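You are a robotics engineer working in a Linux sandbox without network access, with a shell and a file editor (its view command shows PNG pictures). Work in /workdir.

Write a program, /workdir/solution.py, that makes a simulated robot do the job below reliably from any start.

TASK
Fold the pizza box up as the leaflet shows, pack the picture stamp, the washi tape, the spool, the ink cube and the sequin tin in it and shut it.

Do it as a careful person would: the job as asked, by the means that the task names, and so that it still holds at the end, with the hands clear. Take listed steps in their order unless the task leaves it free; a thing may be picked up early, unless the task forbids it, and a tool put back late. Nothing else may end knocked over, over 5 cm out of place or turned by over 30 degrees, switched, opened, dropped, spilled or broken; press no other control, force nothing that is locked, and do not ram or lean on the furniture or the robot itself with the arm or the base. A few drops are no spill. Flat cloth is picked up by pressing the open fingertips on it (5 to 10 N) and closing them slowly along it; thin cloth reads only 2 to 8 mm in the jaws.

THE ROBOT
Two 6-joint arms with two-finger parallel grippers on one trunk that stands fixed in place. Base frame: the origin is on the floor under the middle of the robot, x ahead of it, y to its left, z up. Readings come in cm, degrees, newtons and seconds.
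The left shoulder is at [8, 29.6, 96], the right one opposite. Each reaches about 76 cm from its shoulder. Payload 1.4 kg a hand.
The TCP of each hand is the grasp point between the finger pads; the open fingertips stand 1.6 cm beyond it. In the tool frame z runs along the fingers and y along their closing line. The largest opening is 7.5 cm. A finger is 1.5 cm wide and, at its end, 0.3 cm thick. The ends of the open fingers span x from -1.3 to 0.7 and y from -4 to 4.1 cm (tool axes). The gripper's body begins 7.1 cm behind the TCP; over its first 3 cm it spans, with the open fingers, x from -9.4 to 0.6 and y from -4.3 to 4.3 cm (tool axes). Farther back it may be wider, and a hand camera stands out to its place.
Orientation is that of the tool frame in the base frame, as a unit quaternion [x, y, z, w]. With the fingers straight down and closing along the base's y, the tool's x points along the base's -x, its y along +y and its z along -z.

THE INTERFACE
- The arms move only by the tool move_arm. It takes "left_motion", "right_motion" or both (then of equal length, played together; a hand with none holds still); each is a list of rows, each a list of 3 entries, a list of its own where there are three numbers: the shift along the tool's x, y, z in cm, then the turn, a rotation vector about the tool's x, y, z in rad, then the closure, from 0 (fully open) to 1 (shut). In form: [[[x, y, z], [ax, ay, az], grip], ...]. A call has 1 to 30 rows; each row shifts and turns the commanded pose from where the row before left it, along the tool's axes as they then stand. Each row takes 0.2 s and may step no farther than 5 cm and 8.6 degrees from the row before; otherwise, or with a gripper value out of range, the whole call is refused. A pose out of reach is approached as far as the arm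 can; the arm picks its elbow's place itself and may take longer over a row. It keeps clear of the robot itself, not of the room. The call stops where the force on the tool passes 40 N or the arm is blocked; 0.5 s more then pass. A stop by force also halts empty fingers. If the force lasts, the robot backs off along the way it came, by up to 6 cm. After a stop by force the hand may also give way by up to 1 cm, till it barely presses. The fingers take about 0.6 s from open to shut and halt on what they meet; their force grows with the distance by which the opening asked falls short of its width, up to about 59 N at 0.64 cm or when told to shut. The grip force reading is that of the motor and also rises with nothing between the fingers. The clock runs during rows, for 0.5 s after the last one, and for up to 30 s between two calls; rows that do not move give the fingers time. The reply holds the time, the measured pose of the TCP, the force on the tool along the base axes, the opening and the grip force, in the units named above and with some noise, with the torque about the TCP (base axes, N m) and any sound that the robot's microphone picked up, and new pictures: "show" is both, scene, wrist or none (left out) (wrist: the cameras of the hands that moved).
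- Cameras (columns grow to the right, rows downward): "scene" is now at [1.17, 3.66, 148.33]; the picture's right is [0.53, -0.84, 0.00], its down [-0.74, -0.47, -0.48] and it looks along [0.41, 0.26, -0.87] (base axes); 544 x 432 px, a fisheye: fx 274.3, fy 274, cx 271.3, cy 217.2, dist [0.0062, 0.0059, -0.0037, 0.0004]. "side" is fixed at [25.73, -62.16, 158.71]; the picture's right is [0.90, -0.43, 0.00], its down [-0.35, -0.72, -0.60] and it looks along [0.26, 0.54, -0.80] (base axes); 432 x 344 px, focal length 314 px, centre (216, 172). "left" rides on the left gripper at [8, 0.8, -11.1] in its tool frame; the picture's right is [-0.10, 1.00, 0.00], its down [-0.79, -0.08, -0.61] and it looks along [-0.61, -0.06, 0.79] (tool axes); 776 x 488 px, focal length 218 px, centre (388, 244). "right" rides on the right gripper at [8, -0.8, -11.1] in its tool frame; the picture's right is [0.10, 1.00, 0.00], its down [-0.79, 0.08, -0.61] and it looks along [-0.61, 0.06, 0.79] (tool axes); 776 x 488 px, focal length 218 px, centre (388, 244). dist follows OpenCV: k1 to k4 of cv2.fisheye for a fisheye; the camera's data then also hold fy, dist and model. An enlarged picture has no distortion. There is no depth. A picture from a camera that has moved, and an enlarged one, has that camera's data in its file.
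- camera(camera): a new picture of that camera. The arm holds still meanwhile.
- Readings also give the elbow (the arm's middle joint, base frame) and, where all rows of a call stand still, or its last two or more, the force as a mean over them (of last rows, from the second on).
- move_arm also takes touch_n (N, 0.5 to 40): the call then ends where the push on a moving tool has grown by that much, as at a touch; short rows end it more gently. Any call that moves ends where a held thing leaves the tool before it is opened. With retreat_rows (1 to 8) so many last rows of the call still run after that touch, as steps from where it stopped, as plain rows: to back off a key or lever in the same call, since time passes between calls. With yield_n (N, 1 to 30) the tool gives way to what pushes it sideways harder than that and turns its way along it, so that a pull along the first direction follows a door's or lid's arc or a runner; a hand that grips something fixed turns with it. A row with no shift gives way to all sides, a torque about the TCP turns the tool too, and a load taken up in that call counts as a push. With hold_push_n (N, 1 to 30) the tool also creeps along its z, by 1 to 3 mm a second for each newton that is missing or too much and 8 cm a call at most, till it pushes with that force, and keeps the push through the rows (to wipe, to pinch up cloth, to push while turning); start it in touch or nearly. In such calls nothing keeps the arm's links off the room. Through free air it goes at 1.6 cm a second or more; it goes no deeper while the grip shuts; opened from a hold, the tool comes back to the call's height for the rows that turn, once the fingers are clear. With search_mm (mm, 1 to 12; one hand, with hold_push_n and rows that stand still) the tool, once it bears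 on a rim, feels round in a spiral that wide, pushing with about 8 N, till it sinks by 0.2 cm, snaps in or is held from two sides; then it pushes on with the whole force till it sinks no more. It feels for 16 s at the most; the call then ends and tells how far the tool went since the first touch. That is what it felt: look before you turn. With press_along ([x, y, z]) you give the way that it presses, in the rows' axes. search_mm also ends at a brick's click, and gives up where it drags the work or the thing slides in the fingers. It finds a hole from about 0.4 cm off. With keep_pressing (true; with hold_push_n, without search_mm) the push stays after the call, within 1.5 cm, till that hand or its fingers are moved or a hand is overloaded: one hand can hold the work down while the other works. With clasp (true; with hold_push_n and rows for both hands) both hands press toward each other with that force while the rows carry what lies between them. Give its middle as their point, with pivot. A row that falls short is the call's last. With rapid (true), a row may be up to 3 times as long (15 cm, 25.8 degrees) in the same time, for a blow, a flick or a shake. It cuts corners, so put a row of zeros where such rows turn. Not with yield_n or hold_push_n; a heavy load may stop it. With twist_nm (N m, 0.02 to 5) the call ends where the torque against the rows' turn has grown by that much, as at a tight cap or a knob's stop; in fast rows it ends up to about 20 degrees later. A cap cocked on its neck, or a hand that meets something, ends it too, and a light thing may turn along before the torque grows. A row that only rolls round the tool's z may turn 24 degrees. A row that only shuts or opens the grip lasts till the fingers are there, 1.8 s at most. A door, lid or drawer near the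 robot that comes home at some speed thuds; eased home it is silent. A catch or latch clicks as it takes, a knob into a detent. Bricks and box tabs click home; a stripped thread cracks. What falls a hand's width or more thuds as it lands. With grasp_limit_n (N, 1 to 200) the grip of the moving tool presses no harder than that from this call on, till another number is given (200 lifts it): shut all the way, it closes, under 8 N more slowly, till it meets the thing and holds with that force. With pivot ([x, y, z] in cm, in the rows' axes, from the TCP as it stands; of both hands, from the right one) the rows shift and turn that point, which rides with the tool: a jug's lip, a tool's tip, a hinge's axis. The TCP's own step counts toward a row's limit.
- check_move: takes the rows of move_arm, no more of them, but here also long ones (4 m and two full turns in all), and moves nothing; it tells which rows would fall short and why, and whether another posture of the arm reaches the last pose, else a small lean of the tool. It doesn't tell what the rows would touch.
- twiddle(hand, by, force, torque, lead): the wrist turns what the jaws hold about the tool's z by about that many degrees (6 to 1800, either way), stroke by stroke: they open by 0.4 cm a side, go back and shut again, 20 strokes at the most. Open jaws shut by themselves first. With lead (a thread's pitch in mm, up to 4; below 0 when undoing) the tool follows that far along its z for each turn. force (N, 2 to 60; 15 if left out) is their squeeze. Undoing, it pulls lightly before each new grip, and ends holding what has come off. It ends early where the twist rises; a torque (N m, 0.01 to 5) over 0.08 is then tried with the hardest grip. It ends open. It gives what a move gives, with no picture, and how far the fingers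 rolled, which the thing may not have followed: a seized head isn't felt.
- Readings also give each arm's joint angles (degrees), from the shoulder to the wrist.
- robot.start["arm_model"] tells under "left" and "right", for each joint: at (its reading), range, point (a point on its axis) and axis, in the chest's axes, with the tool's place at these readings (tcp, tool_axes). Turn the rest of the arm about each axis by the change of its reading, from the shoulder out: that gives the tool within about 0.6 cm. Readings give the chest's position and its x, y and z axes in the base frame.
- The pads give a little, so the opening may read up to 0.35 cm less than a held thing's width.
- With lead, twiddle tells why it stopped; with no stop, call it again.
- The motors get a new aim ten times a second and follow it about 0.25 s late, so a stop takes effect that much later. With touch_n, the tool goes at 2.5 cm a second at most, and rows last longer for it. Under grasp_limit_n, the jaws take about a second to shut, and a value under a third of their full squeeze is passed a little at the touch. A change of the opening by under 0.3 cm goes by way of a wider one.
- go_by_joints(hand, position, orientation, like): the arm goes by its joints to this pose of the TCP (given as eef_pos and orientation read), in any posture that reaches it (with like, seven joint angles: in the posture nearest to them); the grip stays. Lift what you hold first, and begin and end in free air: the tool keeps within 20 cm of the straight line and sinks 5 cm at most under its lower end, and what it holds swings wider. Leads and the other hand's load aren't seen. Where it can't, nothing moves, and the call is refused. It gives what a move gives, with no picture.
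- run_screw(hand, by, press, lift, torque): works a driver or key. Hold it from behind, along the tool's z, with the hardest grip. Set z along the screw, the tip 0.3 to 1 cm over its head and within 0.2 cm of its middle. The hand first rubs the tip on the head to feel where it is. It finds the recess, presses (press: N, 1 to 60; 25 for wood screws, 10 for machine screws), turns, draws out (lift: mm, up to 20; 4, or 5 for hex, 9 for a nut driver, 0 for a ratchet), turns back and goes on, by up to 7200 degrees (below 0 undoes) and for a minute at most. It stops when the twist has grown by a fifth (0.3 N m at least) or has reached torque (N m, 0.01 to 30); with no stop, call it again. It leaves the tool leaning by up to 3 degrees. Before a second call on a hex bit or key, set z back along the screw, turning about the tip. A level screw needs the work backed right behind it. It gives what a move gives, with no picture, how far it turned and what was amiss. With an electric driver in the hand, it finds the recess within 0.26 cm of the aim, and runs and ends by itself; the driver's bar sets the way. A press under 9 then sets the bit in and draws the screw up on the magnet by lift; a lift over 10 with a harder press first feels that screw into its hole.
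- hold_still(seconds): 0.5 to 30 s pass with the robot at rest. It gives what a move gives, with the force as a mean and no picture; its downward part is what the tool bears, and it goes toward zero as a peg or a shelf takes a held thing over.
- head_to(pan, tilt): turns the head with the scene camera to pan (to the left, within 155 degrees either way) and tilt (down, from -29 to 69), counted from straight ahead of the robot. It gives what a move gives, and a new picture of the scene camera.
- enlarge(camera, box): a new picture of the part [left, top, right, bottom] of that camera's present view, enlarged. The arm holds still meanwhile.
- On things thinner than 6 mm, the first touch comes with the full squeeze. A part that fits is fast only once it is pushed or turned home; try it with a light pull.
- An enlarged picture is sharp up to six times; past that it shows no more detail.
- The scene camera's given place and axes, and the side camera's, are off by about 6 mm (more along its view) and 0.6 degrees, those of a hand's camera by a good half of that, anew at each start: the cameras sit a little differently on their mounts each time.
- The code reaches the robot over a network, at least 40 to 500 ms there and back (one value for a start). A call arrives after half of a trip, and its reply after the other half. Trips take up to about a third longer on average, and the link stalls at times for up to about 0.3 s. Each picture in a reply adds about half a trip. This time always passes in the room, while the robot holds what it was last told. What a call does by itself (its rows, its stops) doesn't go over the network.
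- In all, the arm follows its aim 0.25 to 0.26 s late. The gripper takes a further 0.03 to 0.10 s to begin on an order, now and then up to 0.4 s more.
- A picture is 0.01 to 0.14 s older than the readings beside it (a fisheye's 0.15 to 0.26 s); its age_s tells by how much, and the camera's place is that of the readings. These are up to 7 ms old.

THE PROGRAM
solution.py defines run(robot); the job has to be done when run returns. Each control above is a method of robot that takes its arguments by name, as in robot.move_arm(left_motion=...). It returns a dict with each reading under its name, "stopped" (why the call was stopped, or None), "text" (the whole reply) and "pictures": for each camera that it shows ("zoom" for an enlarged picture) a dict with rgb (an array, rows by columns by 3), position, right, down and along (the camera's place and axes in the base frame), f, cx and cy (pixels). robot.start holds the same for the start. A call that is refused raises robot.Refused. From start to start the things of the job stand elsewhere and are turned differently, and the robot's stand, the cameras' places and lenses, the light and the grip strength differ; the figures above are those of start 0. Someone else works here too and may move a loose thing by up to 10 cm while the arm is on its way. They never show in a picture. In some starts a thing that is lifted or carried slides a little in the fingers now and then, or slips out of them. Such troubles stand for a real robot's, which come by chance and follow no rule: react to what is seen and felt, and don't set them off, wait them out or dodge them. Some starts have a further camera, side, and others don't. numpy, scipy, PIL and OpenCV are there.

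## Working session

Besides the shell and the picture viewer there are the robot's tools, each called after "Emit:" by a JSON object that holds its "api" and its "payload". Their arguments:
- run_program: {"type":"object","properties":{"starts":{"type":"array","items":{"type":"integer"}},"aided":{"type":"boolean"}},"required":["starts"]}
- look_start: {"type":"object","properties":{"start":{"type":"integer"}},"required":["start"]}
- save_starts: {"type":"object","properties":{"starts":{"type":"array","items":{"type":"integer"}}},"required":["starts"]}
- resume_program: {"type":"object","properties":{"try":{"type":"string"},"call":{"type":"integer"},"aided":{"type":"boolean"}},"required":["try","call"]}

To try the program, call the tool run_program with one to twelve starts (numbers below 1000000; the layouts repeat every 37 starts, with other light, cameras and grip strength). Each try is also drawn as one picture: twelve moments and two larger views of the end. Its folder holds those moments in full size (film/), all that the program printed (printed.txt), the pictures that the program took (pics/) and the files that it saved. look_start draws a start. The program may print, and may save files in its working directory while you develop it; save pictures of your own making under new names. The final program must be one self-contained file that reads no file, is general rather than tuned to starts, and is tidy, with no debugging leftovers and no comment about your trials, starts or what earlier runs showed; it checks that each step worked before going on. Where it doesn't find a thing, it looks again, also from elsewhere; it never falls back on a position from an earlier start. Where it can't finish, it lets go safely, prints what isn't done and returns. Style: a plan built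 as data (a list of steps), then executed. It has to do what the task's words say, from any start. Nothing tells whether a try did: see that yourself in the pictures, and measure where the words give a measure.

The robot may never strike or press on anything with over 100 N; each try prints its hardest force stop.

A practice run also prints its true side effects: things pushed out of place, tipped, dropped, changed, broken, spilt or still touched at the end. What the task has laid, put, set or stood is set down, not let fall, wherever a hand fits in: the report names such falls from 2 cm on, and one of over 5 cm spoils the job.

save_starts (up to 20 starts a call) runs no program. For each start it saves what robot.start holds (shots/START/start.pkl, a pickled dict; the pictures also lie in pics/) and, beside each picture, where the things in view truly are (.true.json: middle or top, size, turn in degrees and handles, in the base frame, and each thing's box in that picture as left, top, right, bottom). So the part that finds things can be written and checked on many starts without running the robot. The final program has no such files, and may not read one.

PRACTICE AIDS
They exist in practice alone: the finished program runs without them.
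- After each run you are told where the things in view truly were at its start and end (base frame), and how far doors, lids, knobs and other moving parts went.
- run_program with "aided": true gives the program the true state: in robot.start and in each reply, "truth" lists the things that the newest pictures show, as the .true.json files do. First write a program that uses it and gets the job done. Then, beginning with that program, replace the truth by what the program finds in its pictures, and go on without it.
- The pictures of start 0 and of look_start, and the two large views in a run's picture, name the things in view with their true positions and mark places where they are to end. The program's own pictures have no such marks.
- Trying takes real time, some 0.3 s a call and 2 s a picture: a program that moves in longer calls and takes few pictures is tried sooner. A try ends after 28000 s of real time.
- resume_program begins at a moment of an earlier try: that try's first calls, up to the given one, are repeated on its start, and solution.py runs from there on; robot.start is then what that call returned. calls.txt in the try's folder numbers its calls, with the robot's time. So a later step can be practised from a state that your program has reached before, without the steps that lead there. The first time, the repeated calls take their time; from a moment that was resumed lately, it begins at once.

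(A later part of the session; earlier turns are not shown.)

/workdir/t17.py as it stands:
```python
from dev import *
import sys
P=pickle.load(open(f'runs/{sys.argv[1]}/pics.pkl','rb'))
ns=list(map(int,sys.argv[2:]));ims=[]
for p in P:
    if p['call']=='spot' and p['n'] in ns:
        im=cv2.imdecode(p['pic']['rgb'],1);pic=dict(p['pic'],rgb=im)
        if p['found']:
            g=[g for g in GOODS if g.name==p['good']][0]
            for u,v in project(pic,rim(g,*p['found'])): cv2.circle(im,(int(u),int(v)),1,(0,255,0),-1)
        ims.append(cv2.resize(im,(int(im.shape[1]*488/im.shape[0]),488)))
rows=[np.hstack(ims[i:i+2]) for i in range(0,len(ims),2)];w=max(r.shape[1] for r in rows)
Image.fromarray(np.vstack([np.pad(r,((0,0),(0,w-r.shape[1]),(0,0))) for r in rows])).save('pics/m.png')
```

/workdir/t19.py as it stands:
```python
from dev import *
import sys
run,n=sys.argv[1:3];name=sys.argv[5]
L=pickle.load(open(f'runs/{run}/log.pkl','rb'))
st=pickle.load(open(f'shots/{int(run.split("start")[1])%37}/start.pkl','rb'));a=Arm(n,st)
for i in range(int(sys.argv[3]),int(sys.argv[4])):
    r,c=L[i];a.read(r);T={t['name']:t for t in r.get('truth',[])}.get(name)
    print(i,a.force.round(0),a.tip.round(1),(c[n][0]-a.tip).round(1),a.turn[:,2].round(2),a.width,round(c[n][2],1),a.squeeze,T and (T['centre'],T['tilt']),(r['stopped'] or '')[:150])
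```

```bash
cd /workdir && for s in 26 34; do echo == $s; sed -n '/done: stand the flap/,$p' runs/100_start$s/out.txt | cut -c1-150 | head -42; done
```

```text
== 26
done: stand the flap up
 spot 640 ink cube [46.9  7.8 74.8] [-0.1  0.2]
  !! 542 None ['right hand out of reach, approached as far as the arm can: row 8 (row 8: the arm']
 L83 c645/543 t1482 r m0.9 top 90!=81
 L84 c650/547 t1495 r m1.0 top 88!=81
 spot 651 ink cube [ 41.3 -11.4  74.3] [-0.6 -0.1]
 spot 653 spool [56.1 12.6 74.8] [0.4 0.8]
 spot 655 spool [56.3 12.7 74.8] [0.6 0.9]
 spot 657 spool [56.3 12.7 74.8] [0.6 0.9]
 L85 c662/554 t1524 r m1.0 top 88!=81
 L86 c667/558 t1537 r m1.0 top 88 top 88!=81
 spot 668 spool [ 42.4 -16.9  74.3] [-0.5  0. ]
 spot 670 spool [ 42.7 -17.   74.3] [-0.2 -0.1]
 L87 c675/563 t1556 r m0.9 top 88!=81
 L88 c680/567 t1569 r m1.0 top 87!=81
 spot 681 spool [ 42.1 -15.6  74.3] [-0.5 -0. ]
 spot 683 sequin tin [40.1 13.3 74.8] [-0.   0.7]
 spot 685 sequin tin [39.9 13.3 74.8] [-0.2  0.7]
 L89 c690/573 t1594 r m1.0 top 87!=81
 L90 c695/577 t1607 r m1.0 Rwing 96 top 87!=81
 spot 696 sequin tin [ 36.  -14.1  74.3] [-0.5  0. ]
 spot 699 picture stamp [48.  16.6 74.8] [-0.5  0.1]
 L91 c704/583 t1631 l m0.9 top 87!=81
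 L92 c709/587 t1643 l m0.8 top 88!=81
 spot 710 picture stamp [ 37.7 -20.1  74.3] [-0.2 -0.3]
shift right ('right side', 0, -1, 0, 0) [ 39. -16. 194.] [ 39. -10. 164.]
 L93 c713/589 t1659 r m1.0 top 88!=81
 spot 720 washi tape [56.1 20.9 74.8] [-0.7  0.4]
 spot 722 washi tape [56.1 20.9 74.8] [-0.7  0.4]
 L94 c727/600 t1694 l m0.9 y -10 yaw 164 top 88!=81
shift right ('right side', 0, -1, 0, 0) [ 40. -10. 164.] [ 38. -13. 194.]
 L95 c735/607 t1719 r m0.9 top 87!=81
 spot 742 washi tape [56.1 21.1 74.8] [-0.7  0.3]
 L96 c747/617 t1751 l m1.0 x 38 y -13 yaw 193 top 87!=81
shift right ('right side', 0, 1, 0, 0) [ 38. -13. 193.] [ 36. -13. 223.]
 L97 c755/624 t1775 r m0.8 top 87!=81
 spot 762 washi tape [56.2 21.4 74.8] [-0.7  0.3]
 L98 c767/634 t1808 l m1.0 x 36 yaw 222 top 87!=81
shift right ('right side', 0, 1, 0, 0) [ 36. -13. 222.] [ 36. -10. 222.]
 L99 c776/642 t1836 r m0.8 top 87!=81
 spot 783 washi tape [55.9 21.6 74.8] [-0.6  0.3]
 L100 c788/652 t1868 l m0.9 y -10 top 87!=81
== 34
done: stand the flap up
 spot 603 ink cube [40.4  4.4 74.8] [1.7 0.8]
 spot 605 ink cube [40.4  4.3 74.8] [1.7 0.7]
 L82 c610/508 t1210 r m0.9 y -19 Rfear 81!=90
 L83 c615/512 t1221 r m1.0 Rfear 81!=90
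 spot 616 ink cube [ 35.6 -14.8  74.3] [1.4 0.2]
 spot 618 spool [44.9 13.7 74.8] [2.4 1.3]
 spot 620 spool [45.  13.7 74.8] [2.5 1.3]
 L84 c625/518 t1244 r m0.9 Lbear 91
 L85 c630/522 t1256 r m1.0 Rfear 80!=90
 spot 631 spool [ 36.  -20.2  74.3] [1.4 0.3]
 spot 633 spool [ 36.2 -20.2  74.3] [1.6 0.3]
 L87 c643/531 t1283 r m1.0 Rfear 81!=90
 spot 644 spool [ 35.9 -19.1  74.3] [1.4 0.3]
 spot 646 washi tape [40.  21.6 74.8] [2.3 1.9]
 spot 648 washi tape [39.9 21.5 74.8] [2.2 1.8]
 spot 650 washi tape [40.  21.8 74.8] [2.3 2.2]
 spot 654 washi tape [39.8 21.8 74.8] [2. 2.]
 spot 656 washi tape [39.9 22.  74.8] [2.1 2.2]
 spot 660 washi tape [39.9 21.7 74.8] [2.1 1.9]
 spot 663 washi tape [40.1 22.  74.8] [2.3 2.2]
  !! 550 stopped in row 11 (right hand): the held thing left the tool []
 spot 676 washi tape [ 29.5 -19.4  74.3] [ 1.3 -0.1]
 spot 678 washi tape [ 30.1 -18.5  74.3] [1.9 0.8]
 L90 c683/558 t1359 r m1.0 Rwing 91 Rfear 81!=90
 spot 684 washi tape [ 29.6 -18.5  74.3] [1.3 0. ]
 spot 686 sequin tin [32.1  4.3 74.8] [1.6 0.9]
 spot 688 sequin tin [32.1  4.3 74.8] [1.6 0.9]
 L91 c693/564 t1376 r m0.9 front 91 top 85 Rside 93 Rfear 81!=90
 L92 c698/568 t1386 r m1.0 Rfear 81!=90
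 spot 699 sequin tin [ 29.3 -17.   74.3] [1.3 0.4]
stopped, as the picture stamp cannot be reached; not done: pack the goods, set right any that have shifted, raise the back wall, shut the lid, press t
```

```bash
cd /workdir && grep -H "held thing\|thud" runs/09[6-9]*/out.txt runs/100*/out.txt | cut -c1-140 | tail -40; cat runs/100_start26/*.txt | grep -i "fall\|drop" | cut -c1-300 | head; ls runs/100_start26
```

```text
runs/098_start34/out.txt:  !! 470 stopped in row 3 (left hand): the held thing left the tool;  []
runs/098_start34/out.txt:  !! 471 stopped in row 1 (left hand): the held thing left the tool;  []
runs/098_start34/out.txt:  !! 832 stopped in row 8 (left hand): the held thing left the tool;  []
runs/098_start34/out.txt:  !! 844 stopped in row 9 (right hand): the held thing left the tool; []
runs/098_start35/out.txt:  !! 360 stopped in row 3 (left hand): the held thing left the tool;  []
runs/098_start5/out.txt:  !! 405 stopped in row 3 (left hand): the held thing left the tool;  []
runs/098_start9/out.txt:  !! 826 stopped in row 10 (left hand): the held thing left the tool; []
runs/100_start10/out.txt:  !! 403 stopped in row 3 (left hand): the held thing left the tool;  []
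runs/100_start10/out.txt:  !! 405 stopped in row 3 (left hand): the held thing left the tool;  []
runs/100_start10/out.txt:  !! 407 stopped in row 3 (left hand): the held thing left the tool;  []
runs/100_start16/out.txt:  !! 427 stopped in row 3 (left hand): the held thing left the tool;  []
runs/100_start16/out.txt:  !! 429 stopped in row 3 (left hand): the held thing left the tool;  []
runs/100_start17/out.txt:  !! 109 stopped in row 1 (right hand): the held thing left the tool; []
runs/100_start17/out.txt:  !! 343 stopped in row 3 (left hand): the held thing left the tool;  []
runs/100_start17/out.txt:  !! 346 stopped in row 3 (left hand): the held thing left the tool;  []
runs/100_start21/out.txt:  !! 344 stopped in row 3 (left hand): the held thing left the tool;  []
runs/100_start22/out.txt:  !! 128 stopped in row 4 (right hand): the held thing left the tool; []
runs/100_start22/out.txt:  !! 369 stopped in row 3 (left hand): the held thing left the tool;  []
runs/100_start22/out.txt:  !! 372 stopped in row 3 (left hand): the held thing left the tool;  []
runs/100_start22/out.txt:  !! 374 stopped in row 3 (left hand): the held thing left the tool;  []
runs/100_start24/out.txt:  !! 269 stopped in row 4 (right hand): the held thing left the tool; []
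runs/100_start24/out.txt:  !! 289 stopped in row 4 (right hand): the held thing left the tool; []
runs/100_start24/out.txt:  !! 320 stopped in row 3 (left hand): the held thing left the tool;  []
runs/100_start24/out.txt:  !! 322 stopped in row 3 (left hand): the held thing left the tool;  []
runs/100_start24/out.txt:  !! 325 stopped in row 3 (left hand): the held thing left the tool;  []
runs/100_start25/out.txt:  !! 594 stopped in row 3 (left hand): the held thing left the tool;  []
runs/100_start25/out.txt:  !! 596 stopped in row 3 (left hand): the held thing left the tool;  []
runs/100_start25/out.txt:  !! 599 stopped in row 3 (left hand): the held thing left the tool;  []
runs/100_start26/out.txt:  !! 304 stopped in row 4 (right hand): the held thing left the tool; []
runs/100_start26/out.txt:  !! 337 stopped in row 3 (left hand): the held thing left the tool;  []
runs/100_start26/out.txt:  !! 339 stopped in row 3 (left hand): the held thing left the tool;  []
runs/100_start27/out.txt:  !! 335 stopped in row 3 (right hand): the held thing left the tool; []
runs/100_start27/out.txt:  !! 337 stopped in row 3 (right hand): the held thing left the tool; []
runs/100_start34/out.txt:  !! 325 stopped in row 3 (left hand): the held thing left the tool;  []
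runs/100_start34/out.txt:  !! 328 stopped in row 3 (left hand): the held thing left the tool;  []
runs/100_start34/out.txt:  !! 550 stopped in row 11 (right hand): the held thing left the tool []
runs/100_start35/out.txt:  !! 363 stopped in row 3 (left hand): the held thing left the tool;  []
runs/100_start9/out.txt:  !! 341 stopped in row 4 (right hand): the held thing left the tool; []
runs/100_start9/out.txt:  !! 367 stopped in row 3 (left hand): the held thing left the tool;  []
runs/100_start9/out.txt:  !! 371 stopped in row 3 (left hand): the held thing left the tool;  []
calls.txt
data.pkl
film
film.png
log.pkl
out.txt
pics
pics.pkl
printed.txt
solution.py
```

```bash
cd /workdir && sed -n '/done: stand the flap/,$p' runs/100_start26/out.txt | cut -c1-150 | sed -n '43,$p'; cat runs/100_start26/printed.txt | cut -c1-400 | head; python3 t19.py 100_start26 left 595 606 'washi tape'; echo; python3 t19.py 100_start34 left 532 545 'washi tape';  python3 t19.py 100_start34 right 532 556 'washi tape'
```

```text
 L101 c793/656 t1878 l m1.0 top 87!=81
 spot 794 washi tape [ 42.6 -13.2  74.3] [-0.1 -0.1]
 spot 797 washi tape [ 42.5 -13.1  74.3] [-0.2 -0. ]
 L102 c802/662 t1907 r m0.3 x 38 yaw 274 Lbear 89!=103 top 87!=81
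 L103 c804/663 t1916 r m0.9 x 40 y -3 yaw 167 Lbear 89!=76
 spot 807 washi tape [ 38. -13.  74.] [-0.7 -0.7]
 spot 809 washi tape [ 39.2 -13.2  74. ] [ 0.5 -0.9]
 spot 814 washi tape [ 37.8 -13.6  74. ] [-0.5 -0.9]
 spot 816 washi tape [ 38.9 -13.9  74. ] [ 0.6 -1.2]
 spot 821 washi tape [ 38.3 -14.8  74. ] [-0.5 -1. ]
 spot 823 washi tape [ 39.7 -11.5  74. ] [0.9 2.3]
 spot 825 washi tape [ 39. -14.  74.] [ 0.2 -0.2]
 spot 827 washi tape [ 39.5 -11.5  74. ] [0.7 2.3]
 spot 829 washi tape [ 38.6 -14.2  74. ] [-0.2 -0.4]
 spot 831 washi tape [ 39.3 -14.2  74. ] [ 0.5 -0.4]
 spot 836 washi tape [ 38.9 -13.6  74. ] [-0.7  0.7]
 spot 838 washi tape [ 39.2 -13.3  74. ] [-0.4  1. ]
 spot 843 washi tape [ 39.6 -15.1  74. ] [ 0.5 -1.4]
 spot 845 washi tape [ 40.2 -14.   74. ] [ 1.1 -0.3]
 spot 850 washi tape [ 39.8 -15.8  74. ] [ 0.3 -1.3]
stopped, as the washi tape did not come right in 7 attempts; not done: pack the goods, set right any that have shifted, raise the back wall, shut the 
595 [ 4. -0. -1.] [56.8 20.5 83.4] [-0.1 -0.  -0.3] [ 0.44 -0.11 -0.89] 7.49 7.5 0.1 ([56.8, 20.5, 75.7], 0) 
596 [2. 0. 0.] [56.9 20.4 76.5] [-0.1  0.  -0.4] [ 0.44 -0.11 -0.89] 6.57 6.6 0.1 ([56.8, 20.5, 75.7], 0) 
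597 [ 5. -2.  0.] [56.9 20.4 76.5] [-0.2  0.1 -0.4] [ 0.45 -0.11 -0.89] 3.99 0 14.8 ([57.0, 20.6, 75.7], 0) 
598 [-5.  1. -2.] [56.6 20.5 83.9] [ 0.  -0.  -0.2] [ 0.45 -0.11 -0.89] 3.99 0 13.7 ([56.6, 20.7, 83.0], 0) 
599 [-9. 10. -1.] [ 40.8 -16.4  84. ] [ 0.1  0.  -0.3] [ 0.13 -0.44 -0.89] 3.99 0 14.2 ([41.0, -15.9, 82.8], 1) 
600 [-0. -0.  1.] [ 41.  -16.5  83. ] [ 0.1 -0.  -0.4] [ 0.12 -0.44 -0.89] 3.99 0 13.3 ([41.1, -16.0, 81.8], 1) 
601 [-3.  4.  7.] [ 41.1 -16.5  76.3] [ 0.  -0.1 -0.7] [ 0.12 -0.44 -0.89] 3.98 0 13.9 ([41.2, -15.9, 75.2], 0) 
602 [-2.  1. -1.] [57.1 20.5 83.5] [-0.4  0.  -0.4] [ 0.44 -0.11 -0.89] 3.98 0 14.1 ([57.1, 20.7, 82.7], 0) 
603 [ 0. -1.  1.] [56.8 20.6 76.5] [-0.  -0.  -0.5] [ 0.44 -0.11 -0.89] 3.98 0 14.0 ([56.8, 20.8, 75.8], 0) 
604 [ 0.  0. -2.] [56.8 20.5 84.3] [-0.1  0.  -0.2] [ 0.44 -0.11 -0.89] 4.98 5.0 0.1 ([56.8, 20.8, 75.7], 0) 
605 [-5. -1. -3.] [32.8 42.2 98. ] [-0.3 -0.1 -0.5] [ 0.34  0.13 -0.93] 7.5 7.5 0.0 ([56.8, 20.8, 75.7], 0) 

532 [-1.  0.  0.] [31.9 41.9 97.5] [-0.2  0.  -0.2] [ 0.29  0.14 -0.95] 7.47 7.5 0.0 ([37.7, 19.7, 75.7], 0) 
533 [-0.  0. -1.] [31.9 41.9 97.5] [-0.2 -0.  -0.2] [ 0.29  0.14 -0.95] 7.47 7.5 0.0 ([37.7, 19.7, 75.7], 0) 
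534 [0. 0. 0.] [31.9 41.9 97.5] [-0.2 -0.  -0.2] [ 0.29  0.14 -0.95] 7.47 7.5 0.1 ([37.8, 19.8, 75.7], 0) 
535 [-0. -1.  0.] [31.9 41.9 97.5] [-0.2 -0.  -0.2] [ 0.29  0.14 -0.95] 7.47 7.5 0.0 ([37.8, 19.8, 75.7], 0) 
536 [-1.  0. -1.] [31.9 41.9 97.5] [-0.2  0.  -0.2] [ 0.29  0.14 -0.95] 7.47 7.5 0.2 ([37.8, 19.8, 75.7], 0) 
537 [-1. -1.  1.] [31.9 41.9 97.5] [-0.2 -0.  -0.2] [ 0.29  0.14 -0.95] 7.47 7.5 0.1 ([37.8, 19.8, 75.7], 0) 
538 [0. 0. 1.] [31.9 41.9 97.5] [-0.2 -0.  -0.2] [ 0.29  0.14 -0.95] 7.47 7.5 0.0 ([37.8, 19.8, 75.7], 0) 
539 [ 0.  0. -0.] [31.9 41.9 97.5] [-0.2 -0.  -0.2] [ 0.29  0.14 -0.95] 7.47 7.5 0.0 ([37.8, 19.8, 75.7], 0) 
540 [0. 0. 0.] [31.9 41.9 97.5] [-0.2 -0.  -0.2] [ 0.29  0.14 -0.95] 7.47 7.5 0.0 ([37.8, 19.8, 75.7], 0) 
541 [-0.  0. -0.] [31.9 41.9 97.5] [-0.2 -0.  -0.2] [ 0.29  0.14 -0.95] 7.47 7.5 0.0 ([37.8, 19.8, 75.7], 0) 
542 [-1. -1.  0.] [31.9 41.9 97.5] [-0.2 -0.  -0.2] [ 0.29  0.14 -0.95] 7.47 7.5 0.2 ([37.8, 19.8, 75.7], 0) 
543 [ 0. -0.  1.] [31.9 41.9 97.5] [-0.2 -0.  -0.2] [ 0.29  0.14 -0.95] 7.47 7.5 0.0 ([37.9, 20.2, 75.7], 0) 
544 [0. 0. 0.] [31.9 41.9 97.5] [-0.2 -0.  -0.2] [ 0.29  0.14 -0.95] 7.47 7.5 0.1 ([38.0, 20.2, 75.7], 0) 
532 [ 1.  2. -0.] [37.1 17.2 84.9] [-0.  -0.2 -0.2] [ 0.25  0.37 -0.89] 7.5 7.5 0.0 ([37.7, 19.7, 75.7], 0) 
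533 [-3. -4.  1.] [39.4 20.5 81.5] [-0.2 -0.2 -0.2] [ 0.29  0.48 -0.83] 7.5 7.5 0.2 ([37.7, 19.7, 75.7], 0) 
534 [-3. -5.  5.] [39.4 21.  75. ] [-0.  -0.4 -0.8] [ 0.29  0.5  -0.82] 6.6 6.6 0.0 ([37.8, 19.8, 75.7], 0) 
535 [ 3.  4. -1.] [39.4 20.6 81.7] [0.  0.1 0.1] [ 0.28  0.49 -0.82] 6.61 6.6 0.1 ([37.8, 19.8, 75.7], 0) 
536 [ 4.  4. -0.] [37.2 17.3 84.9] [-0.1 -0.1 -0.1] [ 0.25  0.37 -0.89] 7.49 7.5 0.0 ([37.8, 19.8, 75.7], 0) 
537 [-1. -1.  1.] [39.  20.7 81.7] [ 0.3 -0.2 -0.4] [ 0.28  0.49 -0.82] 7.49 7.5 0.0 ([37.8, 19.8, 75.7], 0) 
538 [0. 2. 4.] [39.1 20.9 75.1] [ 0.2 -0.2 -0.6] [ 0.28  0.49 -0.82] 6.56 6.6 0.1 ([37.8, 19.8, 75.7], 0) 
539 [-3. -4. -2.] [39.2 21.  82. ] [ 0.1 -0.2 -0. ] [ 0.28  0.49 -0.82] 6.57 6.6 0.0 ([37.8, 19.8, 75.7], 0) 
540 [-4. -6. -2.] [36.8 17.4 85. ] [ 0.2 -0.1 -0.2] [ 0.25  0.38 -0.89] 7.51 7.5 0.0 ([37.8, 19.8, 75.7], 0) 
541 [-2. -4.  1.] [38.7 20.5 81.7] [ 0.6  0.  -0.4] [ 0.28  0.49 -0.82] 7.51 7.5 0.1 ([37.8, 19.8, 75.7], 0) 
542 [ -6. -11.  -0.] [39.3 20.5 81.1] [-0.1 -0.   0.2] [ 0.29  0.48 -0.83] 7.51 7.5 0.1 ([37.8, 19.8, 75.7], 0) 
543 [-3. -4.  6.] [40.1 21.2 75. ] [-0.6 -0.4 -0.4] [ 0.29  0.5  -0.82] 6.59 6.6 0.1 ([37.9, 20.2, 75.7], 0) 
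544 [1. 1. 4.] [40.  21.5 75. ] [-0.6 -0.7 -0.3] [ 0.29  0.51 -0.81] 3.86 0 15.2 ([38.0, 20.2, 75.7], 0) 
545 [ 5.  7. -2.] [39.8 20.8 81.8] [-0.3 -0.   0.4] [ 0.28  0.49 -0.83] 3.86 0 15.4 ([37.9, 19.6, 82.3], 2) 
546 [ 2.  2. -1.] [ 36.  -24.   82.7] [-0.4 -0.3  0.5] [ 0.02 -0.46 -0.89] 3.86 0 14.6 ([35.9, -21.6, 83.6], 12) 
547 [ 4.  3. -1.] [ 35.6 -24.3  83.2] [-0.  0. -0.] [ 0.02 -0.46 -0.89] 3.86 0 14.8 ([35.4, -21.8, 84.2], 13) 
548 [-0. -0.  0.] [ 35.4 -24.7  82.5] [ 0.1  0.2 -0.2] [ 0.02 -0.46 -0.89] 3.86 0 15.6 ([35.2, -22.2, 83.5], 13) 
549 [ 4.  1. -4.] [ 35.4 -24.7  75.8] [ 0.1  0.2 -0.5] [ 0.01 -0.46 -0.89] 2.69 0 0.0 ([34.7, -22.0, 76.4], 84) stopped in row 11 (right hand): the held thing left the tool; the commanded pose is now the measured one
550 [-4. -3.  1.] [ 35.5 -24.5  75.4] [-0.1 -0.  -0.1] [ 0.01 -0.46 -0.89] 0.79 0.0 0.0 ([34.2, -21.2, 76.5], 72) 
551 [ 0. -0. -2.] [ 35.5 -24.5  83.3] [ 0.  -0.   0.1] [ 0.01 -0.46 -0.89] 4.8 4.9 0.0 ([28.2, -19.3, 76.4], 90) 
552 [-3.  0. -1.] [ 35.6 -24.4  86.4] [-0.1 -0.   0.1] [-0.06 -0.03 -1.  ] 7.48 7.5 0.2 ([28.2, -19.3, 76.4], 90) 
553 [2. 0. 0.] [ 28.  -19.9  81.6] [ 0.  -0.2  0. ] [ 0.16 -0.25 -0.95] 7.48 7.5 0.0 ([28.2, -19.3, 76.4], 90) 
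554 [0. 1. 1.] [ 28.6 -19.3  75. ] [-0.  -0.1 -0. ] [ 0.17 -0.26 -0.95] 5.41 5.4 0.0 ([28.2, -19.3, 76.4], 90) 
555 [-0. -0.  0.] [ 28.6 -19.3  75. ] [ 0. -0. -0.] [ 0.16 -0.26 -0.95] 1.79 0 14.0 ([28.3, -18.5, 76.3], 90) 
```

```bash
cd /workdir && cat src/e_reach.py
```

```text
# What can be reached, and where the box has to stand for it.

HAND_CORNERS = np.array([(x, s * y, -h) for x, y, h in ((0, 0.5, 0), (-9.7, 5, 8.2), (0.6, 6, 7.5), (10, 3, 12),
                                                        (-4.5, 4, 22)) for s in (1, -1)], float)

HAND_BALLS = np.array([(8, 0, -13.5, 3.8), (-4.6, 0, -18, 7.6), (-6, 0, -25, 7), (0, 0, -2.5, 3.8), (-3, 0, -7, 4.6),
                       *((x, y, -10.2, 3.7) for x in (-7, -1.8) for y in (-2, 2))])

# One way to do a task: its settings, its poses for a box at the origin, the ways in which the other hand may
# steady the box meanwhile (None if it need not), and the arms that may take it.
Way = namedtuple("Way", "key poses cost rests arms", defaults=[None, ("left", "right")])


def hand_gap(poses, other):
    """The least gap between a hand at any of the poses and the other hand."""
    balls = np.array([tip + HAND_BALLS[:, :3] @ turn.T for tip, turn, _ in (other, *poses)])
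    radii = HAND_BALLS[:, 3]
    return (np.linalg.norm(balls[1:, :, None] - balls[0], axis=-1) - radii[:, None] - radii).min()


def clashes(points, pose, margin=0.0):
    """How many of the points lie in the hand."""
    tip, turn, width = pose
    x, y, z = ((points - tip) @ turn).T
    y, h = abs(y), -z
    beyond_pad = y - width / 2
    finger = [h, 8.7 - h, x + 0.9 + 0.87 * h, 0.9 - x, beyond_pad, 0.6 + 0.27 * h - beyond_pad]
    palm = [h - 8, 21 - h, x + 10, 1.5 - x, 5.2 - y]
    camera = [h - 11.3, 17 - h, x, 10.7 - x, 3.5 - y]
    return int(np.any([np.min(part, 0) > -margin for part in (finger, palm, camera)], 0).sum())


def raised_edges(box, *but):
    points = box.carry(MARK_AT, MARK_PANEL)
    return points[(points[:, 2] > TABLE + 1) & ~np.isin(MARK_PANEL, [NAMES.index(name) for name in but])]


def place_of(box):
    return vec(box["x"], box["y"], box["yaw"])


def placed(box, place):
    return box.but(dict(zip(("x", "y", "yaw"), place)))


def spread(places, points):
    """The turn of each place, and the points as they lie for a box at each place."""
    turns = Rotation.from_rotvec(np.radians(places[:, 2:]) * Z).as_matrix()
    return turns, points @ turns.transpose(0, 2, 1) + (places * (1, 1, 0))[:, None]


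def carried(places, poses):
    """The tips and turns of the poses for a box at each place."""
    spins, tips = spread(places, np.array([pose[0] for pose in poses]))
    return tips, spins[:, None] @ np.array([pose[1] for pose in poses])


def forearm_gap(places, poses_by_arm):
    """For each place of the box, the least gap between either forearm and the other arm."""
    balls = []
    for arm, poses in poses_by_arm.items():
        tips, turns = carried(places, poses)
        hand = tips[..., None, :] + HAND_BALLS[:3, :3] @ turns.swapaxes(-1, -2)
        balls.append(np.concatenate([arm.forearm(tips, turns), hand], -2))
    radii = np.r_[5, 5, 5, HAND_BALLS[:3, 3]]
    gaps = np.linalg.norm(balls[0][..., None, :] - balls[1][..., None, :, :], axis=-1) - radii[:, None] - radii
    gaps[..., 3:, 3:] = np.inf
    return np.nan_to_num(gaps.min((1, 2, 3)))


class Room:
    """The free strip of the table, from its near edge to what stands behind, and the goods board in it."""

    def __init__(self, near, far, board):
        self.near, self.far, self.board = near, far, board
        self.goods_height, self.barred, self.slack = 4, set(), 0

    def off_board(self, points):
        x, y, yaw = self.board
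        return (abs(((points - (x, y, 0)) @ spin(Z * yaw))[..., :2]) - BOARD / 2).max(-1)

    def bare(self, points):
        """Whether nothing but the table and the box can show at these points."""
        return (points[..., 0] > self.near + 2) & (self.off_board(points) > 2)

    def footing(self, places):
        """How far the box's weight lies from the table's edge at each place, whether the lid is open or shut."""
        return places[:, 0] - 6 * sin(places[:, 2]).clip(0) - self.near

    def box_room(self, box, places):
        """The least clearance of the box at each place, from the table's edge too."""
        corners = np.vstack([np.c_[PANELS[name][3], np.zeros(len(PANELS[name][3]))] @ turn.T + shift
                             for name, (turn, shift) in box.frames().items()])
        _, points = spread(places, np.vstack([corners, box.carry(MARK_AT, MARK_PANEL)[::8]]))
        x, y, height = np.moveaxis(points - TABLE * Z, -1, 0)
        from_goods = np.maximum(self.off_board(points) + 1.3 * (height > 2.5), height - self.goods_height)
        return np.min([self.footing(places) - 5, self.far - x.max(1), x.min(1) - 15, 68 - abs(y).max(1), from_goods.min(1)], 0)

    def reach(self, arm, poses, places):
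        """For each place of the box, the margin in degrees with which the arm can take all the poses.

        A fingertip on the card needs the table under it; one beside the card only has to miss the table's edge.
        """
        tips, turns, widths = (np.array(column) for column in zip(*poses))
        at, turned = carried(places, poses)
        margin = arm.solve(at, turned)[1].min(1)
        good = margin > -self.slack
        if good.any():
            hands = HAND_CORNERS * np.where(HAND_CORNERS[:, 2:] == 0, widths[:, None, None] + 0.5, 1)
            corners = (tips[:, None] + hands @ turns.transpose(0, 2, 1)).reshape(-1, 3)
            height = corners[:, 2] - TABLE
            points = spread(places[good], corners)[1]
            from_goods = np.maximum(self.off_board(points), height - self.goods_height)
            room = np.minimum(self.far + 0.3 * height - points[..., 0], from_goods)
            from_edge = points[..., 0] - self.near
            on_table = np.select([height < 0.1, height < 1], [abs(from_edge + 0.4) - 1.4, from_edge - 1.8], np.inf)
            margin[good] = np.min([margin[good], 8 * room.min(1), 8 * on_table.min(1)], 0)
        return margin + self.slack

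    def viewpoints(self, arm, box, count):
        """Poses over the blank that differ so as to tell most about the offsets of an arm's joints."""
        poses, origin, here = [], placed(box, (0, 0, 0)), place_of(box)[None]
        for x, y, aside, (lean, lean_aside), distance in product(
                (-10, 0, 10), (-11, 4, 20), (-60, 0, 60), ((0, 0), (22, 0), (42, 0), (30, 60), (30, -60)), (8, 15)):
            bearing = arm.bearing(box.point(x, y)) - box["yaw"]
            turn = hand_turn(bearing + aside, lean, bearing + lean_aside)
            pose = origin.point(x, y, 2) - distance * turn[:, 2], turn, WIDEST
            if self.reach(arm, [pose], here)[0] > 4:
                poses.append((*(part[0, 0] for part in carried(here, [pose])), WIDEST))
        gains = np.array([rows @ rows.T for rows in (arm.leverage(*pose[:2]) / SCATTER for pose in poses)])
        chosen = []
        for _ in range(min(count, len(poses))):
            chosen.append(np.linalg.det(np.eye(6) + gains[chosen].sum(0) + gains).argmax())
        return [poses[number] for number in chosen]

    def options(self, arms, ways, places, to_beat=0.0):
        """Yields each arm, way and rest of the other hand, with its margin at each place, less a share of its cost."""
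        known = {}
        for (arm, other), way in product((arms, arms[::-1]), ways):
            if arm.name not in way.arms:
                continue
            margin = self.reach(arm, way.poses, places) - way.cost / 3
            if way.rests is None and (arm, way.key, None) not in self.barred:
                yield margin, arm, way, None
            for rest in way.rests if way.rests and (margin > 0).any() else ():
                if (other, rest.key) not in known:
                    known[other, rest.key] = self.reach(other, rest.poses, places) - rest.cost / 3
                between = heading(way.poses[0][0] - rest.poses[0][0]) + places[:, 2]
                uncrossed = (95 - abs(wrap(between - heading(arm.pivots[0] - other.pivots[0])))) / 3
                both = np.min([margin, known[other, rest.key], uncrossed], 0)
                good = both > np.maximum(0, to_beat)
                if good.any() and (arm, way.key, rest.key) not in self.barred:
                    gap = forearm_gap(places[good], {arm: way.poses, other: rest.poses[1:2]})
                    both[good] = np.minimum(both[good], 3 * (gap - 2.5))
                    yield both, arm, way, rest

    def best_reach(self, arms, ways, places):
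        best = np.full(len(places), -60.0)
        for margin, *_ in self.options(arms, ways, places, best):
            np.maximum(best, margin, out=best)
        return best

    def choose(self, arms, ways, place, resting=None):
        """The arm, way and rest that suit best where the box stands; None if none will do."""
        def effort(arm, way):
            if resting and resting[:2] == (arm, way.key):
                return -3
            spins, tips = spread(place[None], way.poses[0][0][None])
            journey = abs(arm.solve(tips[0, 0], spins[0] @ way.poses[0][1])[0] - arm.joints).sum()
            return 0.7 * way.cost + np.nan_to_num(journey) ** 0.5 / 2

        scored = [(min(margin[0], 9) - effort(arm, way) - (effort(arms[arm is arms[0]], rest) if rest else 0),
                   arm, way, rest) for margin, arm, way, rest in self.options(arms, ways, place[None]) if margin[0] > 0]
        return max(scored, key=lambda option: option[0])[1:] if scored else None

    def drawing(self, arm, box, poses):
        """The best straight row of places, from where the box stands, at which the arm takes one pose after the other."""
        moves = np.array(list(product(range(-20, 21, 2), range(-24, 25, 2), range(-48, 49, 6))), float)
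        rows = place_of(box) + np.linspace(0, 1, len(poses))[:, None, None] * moves
        origin = placed(box, (0, 0, 0))
        margin = np.min([np.minimum(self.reach(arm, [pose], places), 3 * self.box_room(origin, places))
                         for pose, places in zip(poses[2:], rows[2:])], 0)
        return rows[:, np.argmax(np.minimum(margin, 8) - 0.1 * np.linalg.norm(moves * (1, 1, 0.4), axis=1))]

    def better_place(self, arms, box, wanted, needed, later):
        """A place that suits one of the wanted lists of ways, and many others; with the arm and hold to get there."""
        here, origin = place_of(box), placed(box, (0, 0, 0))
        moves = np.array(list(product(range(-22, 23, 2), range(-36, 37, 3), range(-110, 111, 10))), float)
        moves = moves[self.box_room(origin, here + moves) > 0]
        if len(moves) < 200:
            moves = np.vstack([moves + between for between in product((0, 1), (0, 1.5), (0, 5))])
        moves = moves[self.box_room(origin, here + moves) > 1.5]
        if needed:
            moves = moves[self.best_reach(arms, needed, here + moves) > 4]
        margins = np.array([self.best_reach(arms, ways, here + moves) for ways in wanted])
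        suited = margins.max(0) > np.clip(margins.max(initial=0) - 2, 0.5, 3)
        moves, margins = moves[suited], margins[:, suited]
        if not len(moves):
            return None
        worth = margins.max(0).clip(0, 12) + margins.clip(0, 9).sum(0)
        worth += 0.6 * self.footing(here + moves).clip(0, 11) - 0.15 * np.hypot(*moves[:, :2].T) - 0.08 * abs(moves[:, 2])
        served = margins.min(0) > 3
        for ways in later:
            worth += served * 0.6 * self.best_reach(arms, ways, here + moves).clip(0, 9)
        shares = np.linspace(0, 1, 5)
        least = min(0.5, self.box_room(origin, here[None])[0] - 0.5)
        free = np.all([self.box_room(origin, here + share * moves) > least for share in np.linspace(0, 1, 9)], 0)
        order = np.argsort(-worth[free])[:400]
        order = np.union1d(order, np.flatnonzero(moves[free, 2] == 0))
        moves, worth = moves[free][order], worth[free][order]
        options = []
        for way, arm in product(holds(origin) if len(moves) else [], arms):
            if self.reach(arm, way.poses, here[None])[0] > 2:
                margin = np.min([self.reach(arm, way.poses, here + share * moves) for share in shares], 0)
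                able = (margin > 2) & ((way.key[0] != "press") | (moves[:, 2] == 0))
                total = np.where(able, worth + 0.3 * margin.clip(0, 10) - 0.3 * way.cost, -np.inf)
                if able.any():
                    options.append((total.max(), arm, way, here + moves[total.argmax()]))
        return max(options, key=lambda option: option[0])[1:] if options else None


class Pinch:
    """Poses of a hand whose jaws close across a crease that lies on the table.

    Places are given outward from the crease and up from the card; a roll lifts the outer finger.
    """

    def __init__(self, box, name, station, flip, pitch, roll):
        _, at, out, _ = PANELS[name]
        self.roll = roll
        self.out = box.way(*out)
        self.along = np.cross(Z, self.out)
        self.crease = box.point(at[0], at[1], CARD + 0.6 * abs(sin(pitch))) + self.along * station
        self.upright = hand_turn(heading(self.out) + 90 * flip) @ spin(-Y * pitch)

    def inner(self, x, z, roll=0.0, width=WIDEST):
        """The pose with the inner fingertip at this place."""
        turn = spin(-self.along * roll)
        tip = self.crease + self.out * x + Z * (z + 0.3 * max(0, sin(roll))) + turn @ self.out * width / 2
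        return tip, turn @ self.upright, width

    def outer(self, x, z, roll=0.0, width=WIDEST):
        return self.inner(x - width * cos(roll), z - width * sin(roll), roll, width)

    def middle(self, x, z, roll=0.0, width=WIDEST):
        return self.inner(x - width / 2 * cos(roll), z - width / 2 * sin(roll), roll, width)

    def place(self, point):
        return (point - self.crease) @ self.out, point[2] - TABLE - CARD


def pinch_ways(box, name, stations, poses, but, pitches=(0, 15, 28), rolls=(0,)):
    """The ways to work across a crease; poses(pinch) are those that count, and the panels in but may be touched."""
    edges, ways = raised_edges(box, *but), []
    for key in product(stations, (1, -1), pitches, rolls):
        taken = poses(Pinch(box, name, *key))
        cost = 0.5 * abs(key[0]) + 0.1 * (key[2] + abs(key[3]))
        ways.append(Way(key, taken, cost + max(clashes(edges, pose) for pose in taken)))
    return ways


def presses(box, spots, width=5.0, leans=(0, 22, 36), changes=()):
    """The ways to press a flat panel to the table, clear of the panels through all changes. Poses: over it, on it."""
    edges, ways = np.vstack([raised_edges(box.but(change)) for change in ({}, *changes)]), []
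    for (x, y), yaw, lean in product(spots, range(0, 360, 30), leans):
        poses = [(box.point(x, y, z + 0.6 * sin(lean)), hand_turn(yaw, lean, yaw), width) for z in (7, CARD)]
        if not clashes(edges, poses[1], 0.7):
            ways.append(Way(("press", x, y, yaw, lean), poses, 0.1 * lean + 0.2 * abs(x)))
    return ways


def clamps(box, pitches):
    """The ways to hold the box by an upright wall. Poses: over it, on it."""
    ways = []
    for name in ("right side", "left side", "front"):
        angle, middle = box[name], 0.33 * (name == "front")
        if 70 < angle < 100 and (name != "front" or box["top"] + box["inner"] > 150):
            def poses(pinch):
                return [pinch.middle(r * cos(angle) - middle, r * sin(angle), angle - 90, 3.4) for r in (7.5, 3.2)]
            ways += [way._replace(key=(name, *way.key))
                     for way in pinch_ways(box, name, (-3, 0, 3), poses, (name, "top", "inner"), pitches)]
    return ways


def steadied(ways, rests, until=None):
    """The ways, each with those rests of the other hand that keep clear of its poses, up to the given one."""
    return [way._replace(rests=[rest for rest in rests if hand_gap(way.poses[:until], rest.poses[1]) > 1])
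            for way in ways]


def holds(box):
    """The ways to move the box: to press on a flat panel and slide it, or to carry it by a wall."""
    slides = presses(box, ((0, 0), (0, 22), (5, 0), (-5, 0)), 2.0, (0, 25)) if box["top"] < 45 else []
    return [way._replace(cost=way.cost + 6) for way in slides] + clamps(box, (0, 25))
```

```bash
cd /workdir; cat t25.py; python3 t19.py 100_start26 left 652 664 'washi tape'; python3 t19.py 100_start26 right 655 664 'washi tape'
```

```text
# placements: in-hand offset at the look over the box vs. outcome
from dev import *
import sys
ims=[]
for f in sorted(glob.glob(f'runs/{sys.argv[1]}_*/log.pkl')):
    L=pickle.load(open(f,'rb'));D=pickle.load(open(f.replace('log.','data.'),'rb'))
    for k,d in enumerate(D):
        T={t['name']:t for t in d['truth']};B=T.get('pizza box')
        for g in GOODS:
            if B and g.name in T and T[g.name]['centre'][2]>80 and d['width']<5:
                box=Box(d['box']);tip=box.local(d['tip']+d['error'][:3]);R=spin(-Z*box['yaw'])@spin(d['error'][3:])@d['turn']
                fw=unit(-R[:,0]*(1,1,0));lean=np.degrees(np.arccos(-R[2,2]))
                p=(np.array(T[g.name]['centre'])-B['centre']+Z*.14)@spin(Z*B['yaw'])-Z*g.size[2]/2
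                nominal=-fw*(sin(lean)-.5)-Z*(.35+.6*sin(lean));off=p-tip-nominal
                tr=[]
                for r,c in L[d['call']:d['call']+4]:
                    K={t['name']:t for t in r.get('truth',[])}
                    if g.name in K and 'pizza box' in K:
                        q=(np.array(K[g.name]['centre'])-K['pizza box']['centre'])@spin(Z*K['pizza box']['yaw']);tr.append(round((q-vec(*g.slot,0))@fw,1))
                print(f[14:-8],k,d['arm'][0],g.name[:5],'lean',round(lean),'fw',round(heading(fw)),'inhand fwd %+.1f z %+.1f'%(off@fw,off[2]),'tilt',T[g.name]['tilt'],'placed fwd',*tr)
                if f'{f[14:-8]}:{k}' in sys.argv: ims.append(cv2.imdecode(d['pic']['rgb'],1)[60:380,228:548])
if ims: show(ims,4)
652 [0. 1. 1.] [ 42.1 -13.2  82.9] [0.5 0.1 0.1] [ 0.22 -0.24 -0.95] 4.01 0 15.4 ([42.5, -12.9, 81.8], 0) 
653 [ 1. -1.  3.] [ 42.3 -13.3  76.3] [ 0.4  0.2 -0.3] [ 0.22 -0.24 -0.94] 4.01 0 15.1 ([42.7, -13.1, 75.2], 0) 
654 [ 5. -6. -2.] [ 42.  -12.9  84.1] [ 0.5 -0.1 -0.1] [ 0.22 -0.25 -0.94] 4.98 5.0 0.0 ([42.7, -13.1, 75.2], 0) 
655 [ 4. -6.  0.] [ 40.6 -11.2  86.4] [0.3 0.1 0.1] [ 0.24 -0.27 -0.93] 7.48 7.5 0.0 ([42.7, -13.1, 75.2], 0) 
656 [4. 2. 3.] [32.1 42.  97.5] [0.4 0.2 0. ] [ 0.33  0.13 -0.93] 7.48 7.5 0.0 ([42.7, -13.1, 75.2], 0) 
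657 [1. 1. 1.] [32.1 42.  97.5] [0.4 0.2 0.1] [ 0.33  0.13 -0.93] 7.48 7.5 0.1 ([42.7, -13.1, 75.2], 0) 
658 [1. 1. 0.] [32.1 42.  97.5] [0.4 0.2 0.1] [ 0.33  0.13 -0.93] 7.48 7.5 0.0 ([42.7, -13.1, 75.2], 0) 
659 [ 0. -0. -0.] [32.1 42.  97.5] [0.4 0.2 0.1] [ 0.33  0.13 -0.93] 7.48 7.5 0.1 ([42.6, -13.0, 75.2], 0) 
660 [2. 0. 1.] [32.1 42.  97.5] [0.4 0.2 0.1] [ 0.33  0.13 -0.93] 7.48 7.5 0.1 ([42.7, -13.0, 82.2], 27) 
661 [ 2.  2. -0.] [32.1 42.  97.5] [0.4 0.2 0.1] [ 0.33  0.13 -0.93] 7.48 7.5 0.1 ([42.4, -12.3, 82.9], 23) 
662 [ 0.  1. -1.] [32.1 42.  97.5] [0.4 0.2 0.1] [ 0.33  0.13 -0.93] 7.48 7.5 0.2 ([38.7, -12.3, 76.5], 91) 
663 [-0.  0. -1.] [32.1 42.  97.5] [0.4 0.2 0.1] [ 0.33  0.13 -0.93] 7.48 7.5 0.2 ([38.7, -12.3, 76.5], 91) 
655 [ 1. -1. -0.] [ 32.3 -42.1  97.2] [ 0.2  0.1 -0.1] [ 0.35 -0.14 -0.93] 7.52 7.5 0.0 ([42.7, -13.1, 75.2], 0) 
656 [ 1. -0.  0.] [ 32.3 -42.1  97.2] [ 0.2  0.1 -0.1] [ 0.35 -0.14 -0.93] 7.52 7.5 0.0 ([42.7, -13.1, 75.2], 0) 
657 [-3. -1. -0.] [ 42.6 -12.6  82.4] [ 0.2 -0.  -0.3] [ 0.3   0.17 -0.94] 7.52 7.5 0.1 ([42.7, -13.1, 75.2], 0) 
658 [-1.  1.  0.] [ 42.7 -12.6  75.9] [ 0.   0.  -0.3] [ 0.3   0.16 -0.94] 5.41 5.4 0.0 ([42.7, -13.1, 75.2], 0) 
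659 [-0. -0.  1.] [ 42.6 -12.6  75.8] [ 0.1  0.  -0.2] [ 0.31  0.16 -0.94] 4.33 0 13.7 ([42.6, -13.0, 75.2], 0) 
660 [ 1. -0. -3.] [ 42.4 -12.7  83. ] [0.2 0.1 0.1] [ 0.3   0.16 -0.94] 4.34 0 14.2 ([42.7, -13.0, 82.2], 27) 
661 [ 1.  1. -0.] [ 42.1 -11.5  83.6] [0.3 0.1 0. ] [ 0.23 -0.22 -0.95] 4.33 0 13.2 ([42.4, -12.3, 82.9], 23) 
662 [ 1.  0. -2.] [36.8 -9.6 86.1] [ 0.1 -0.1 -0.1] [ 0.04  0.01 -1.  ] 2.75 0 0.1 ([38.7, -12.3, 76.5], 91) 
663 [ 3.  3. -0.] [ 42.3 -11.4  84. ] [ 0.2 -0.1 -0. ] [ 0.25 -0.2  -0.95] 0.04 0 0.0 ([38.7, -12.3, 76.5], 91) 
```

```bash
cd /workdir && python3 t17.py 100_start26 794 797 807 825
```

```text
(no output)
```

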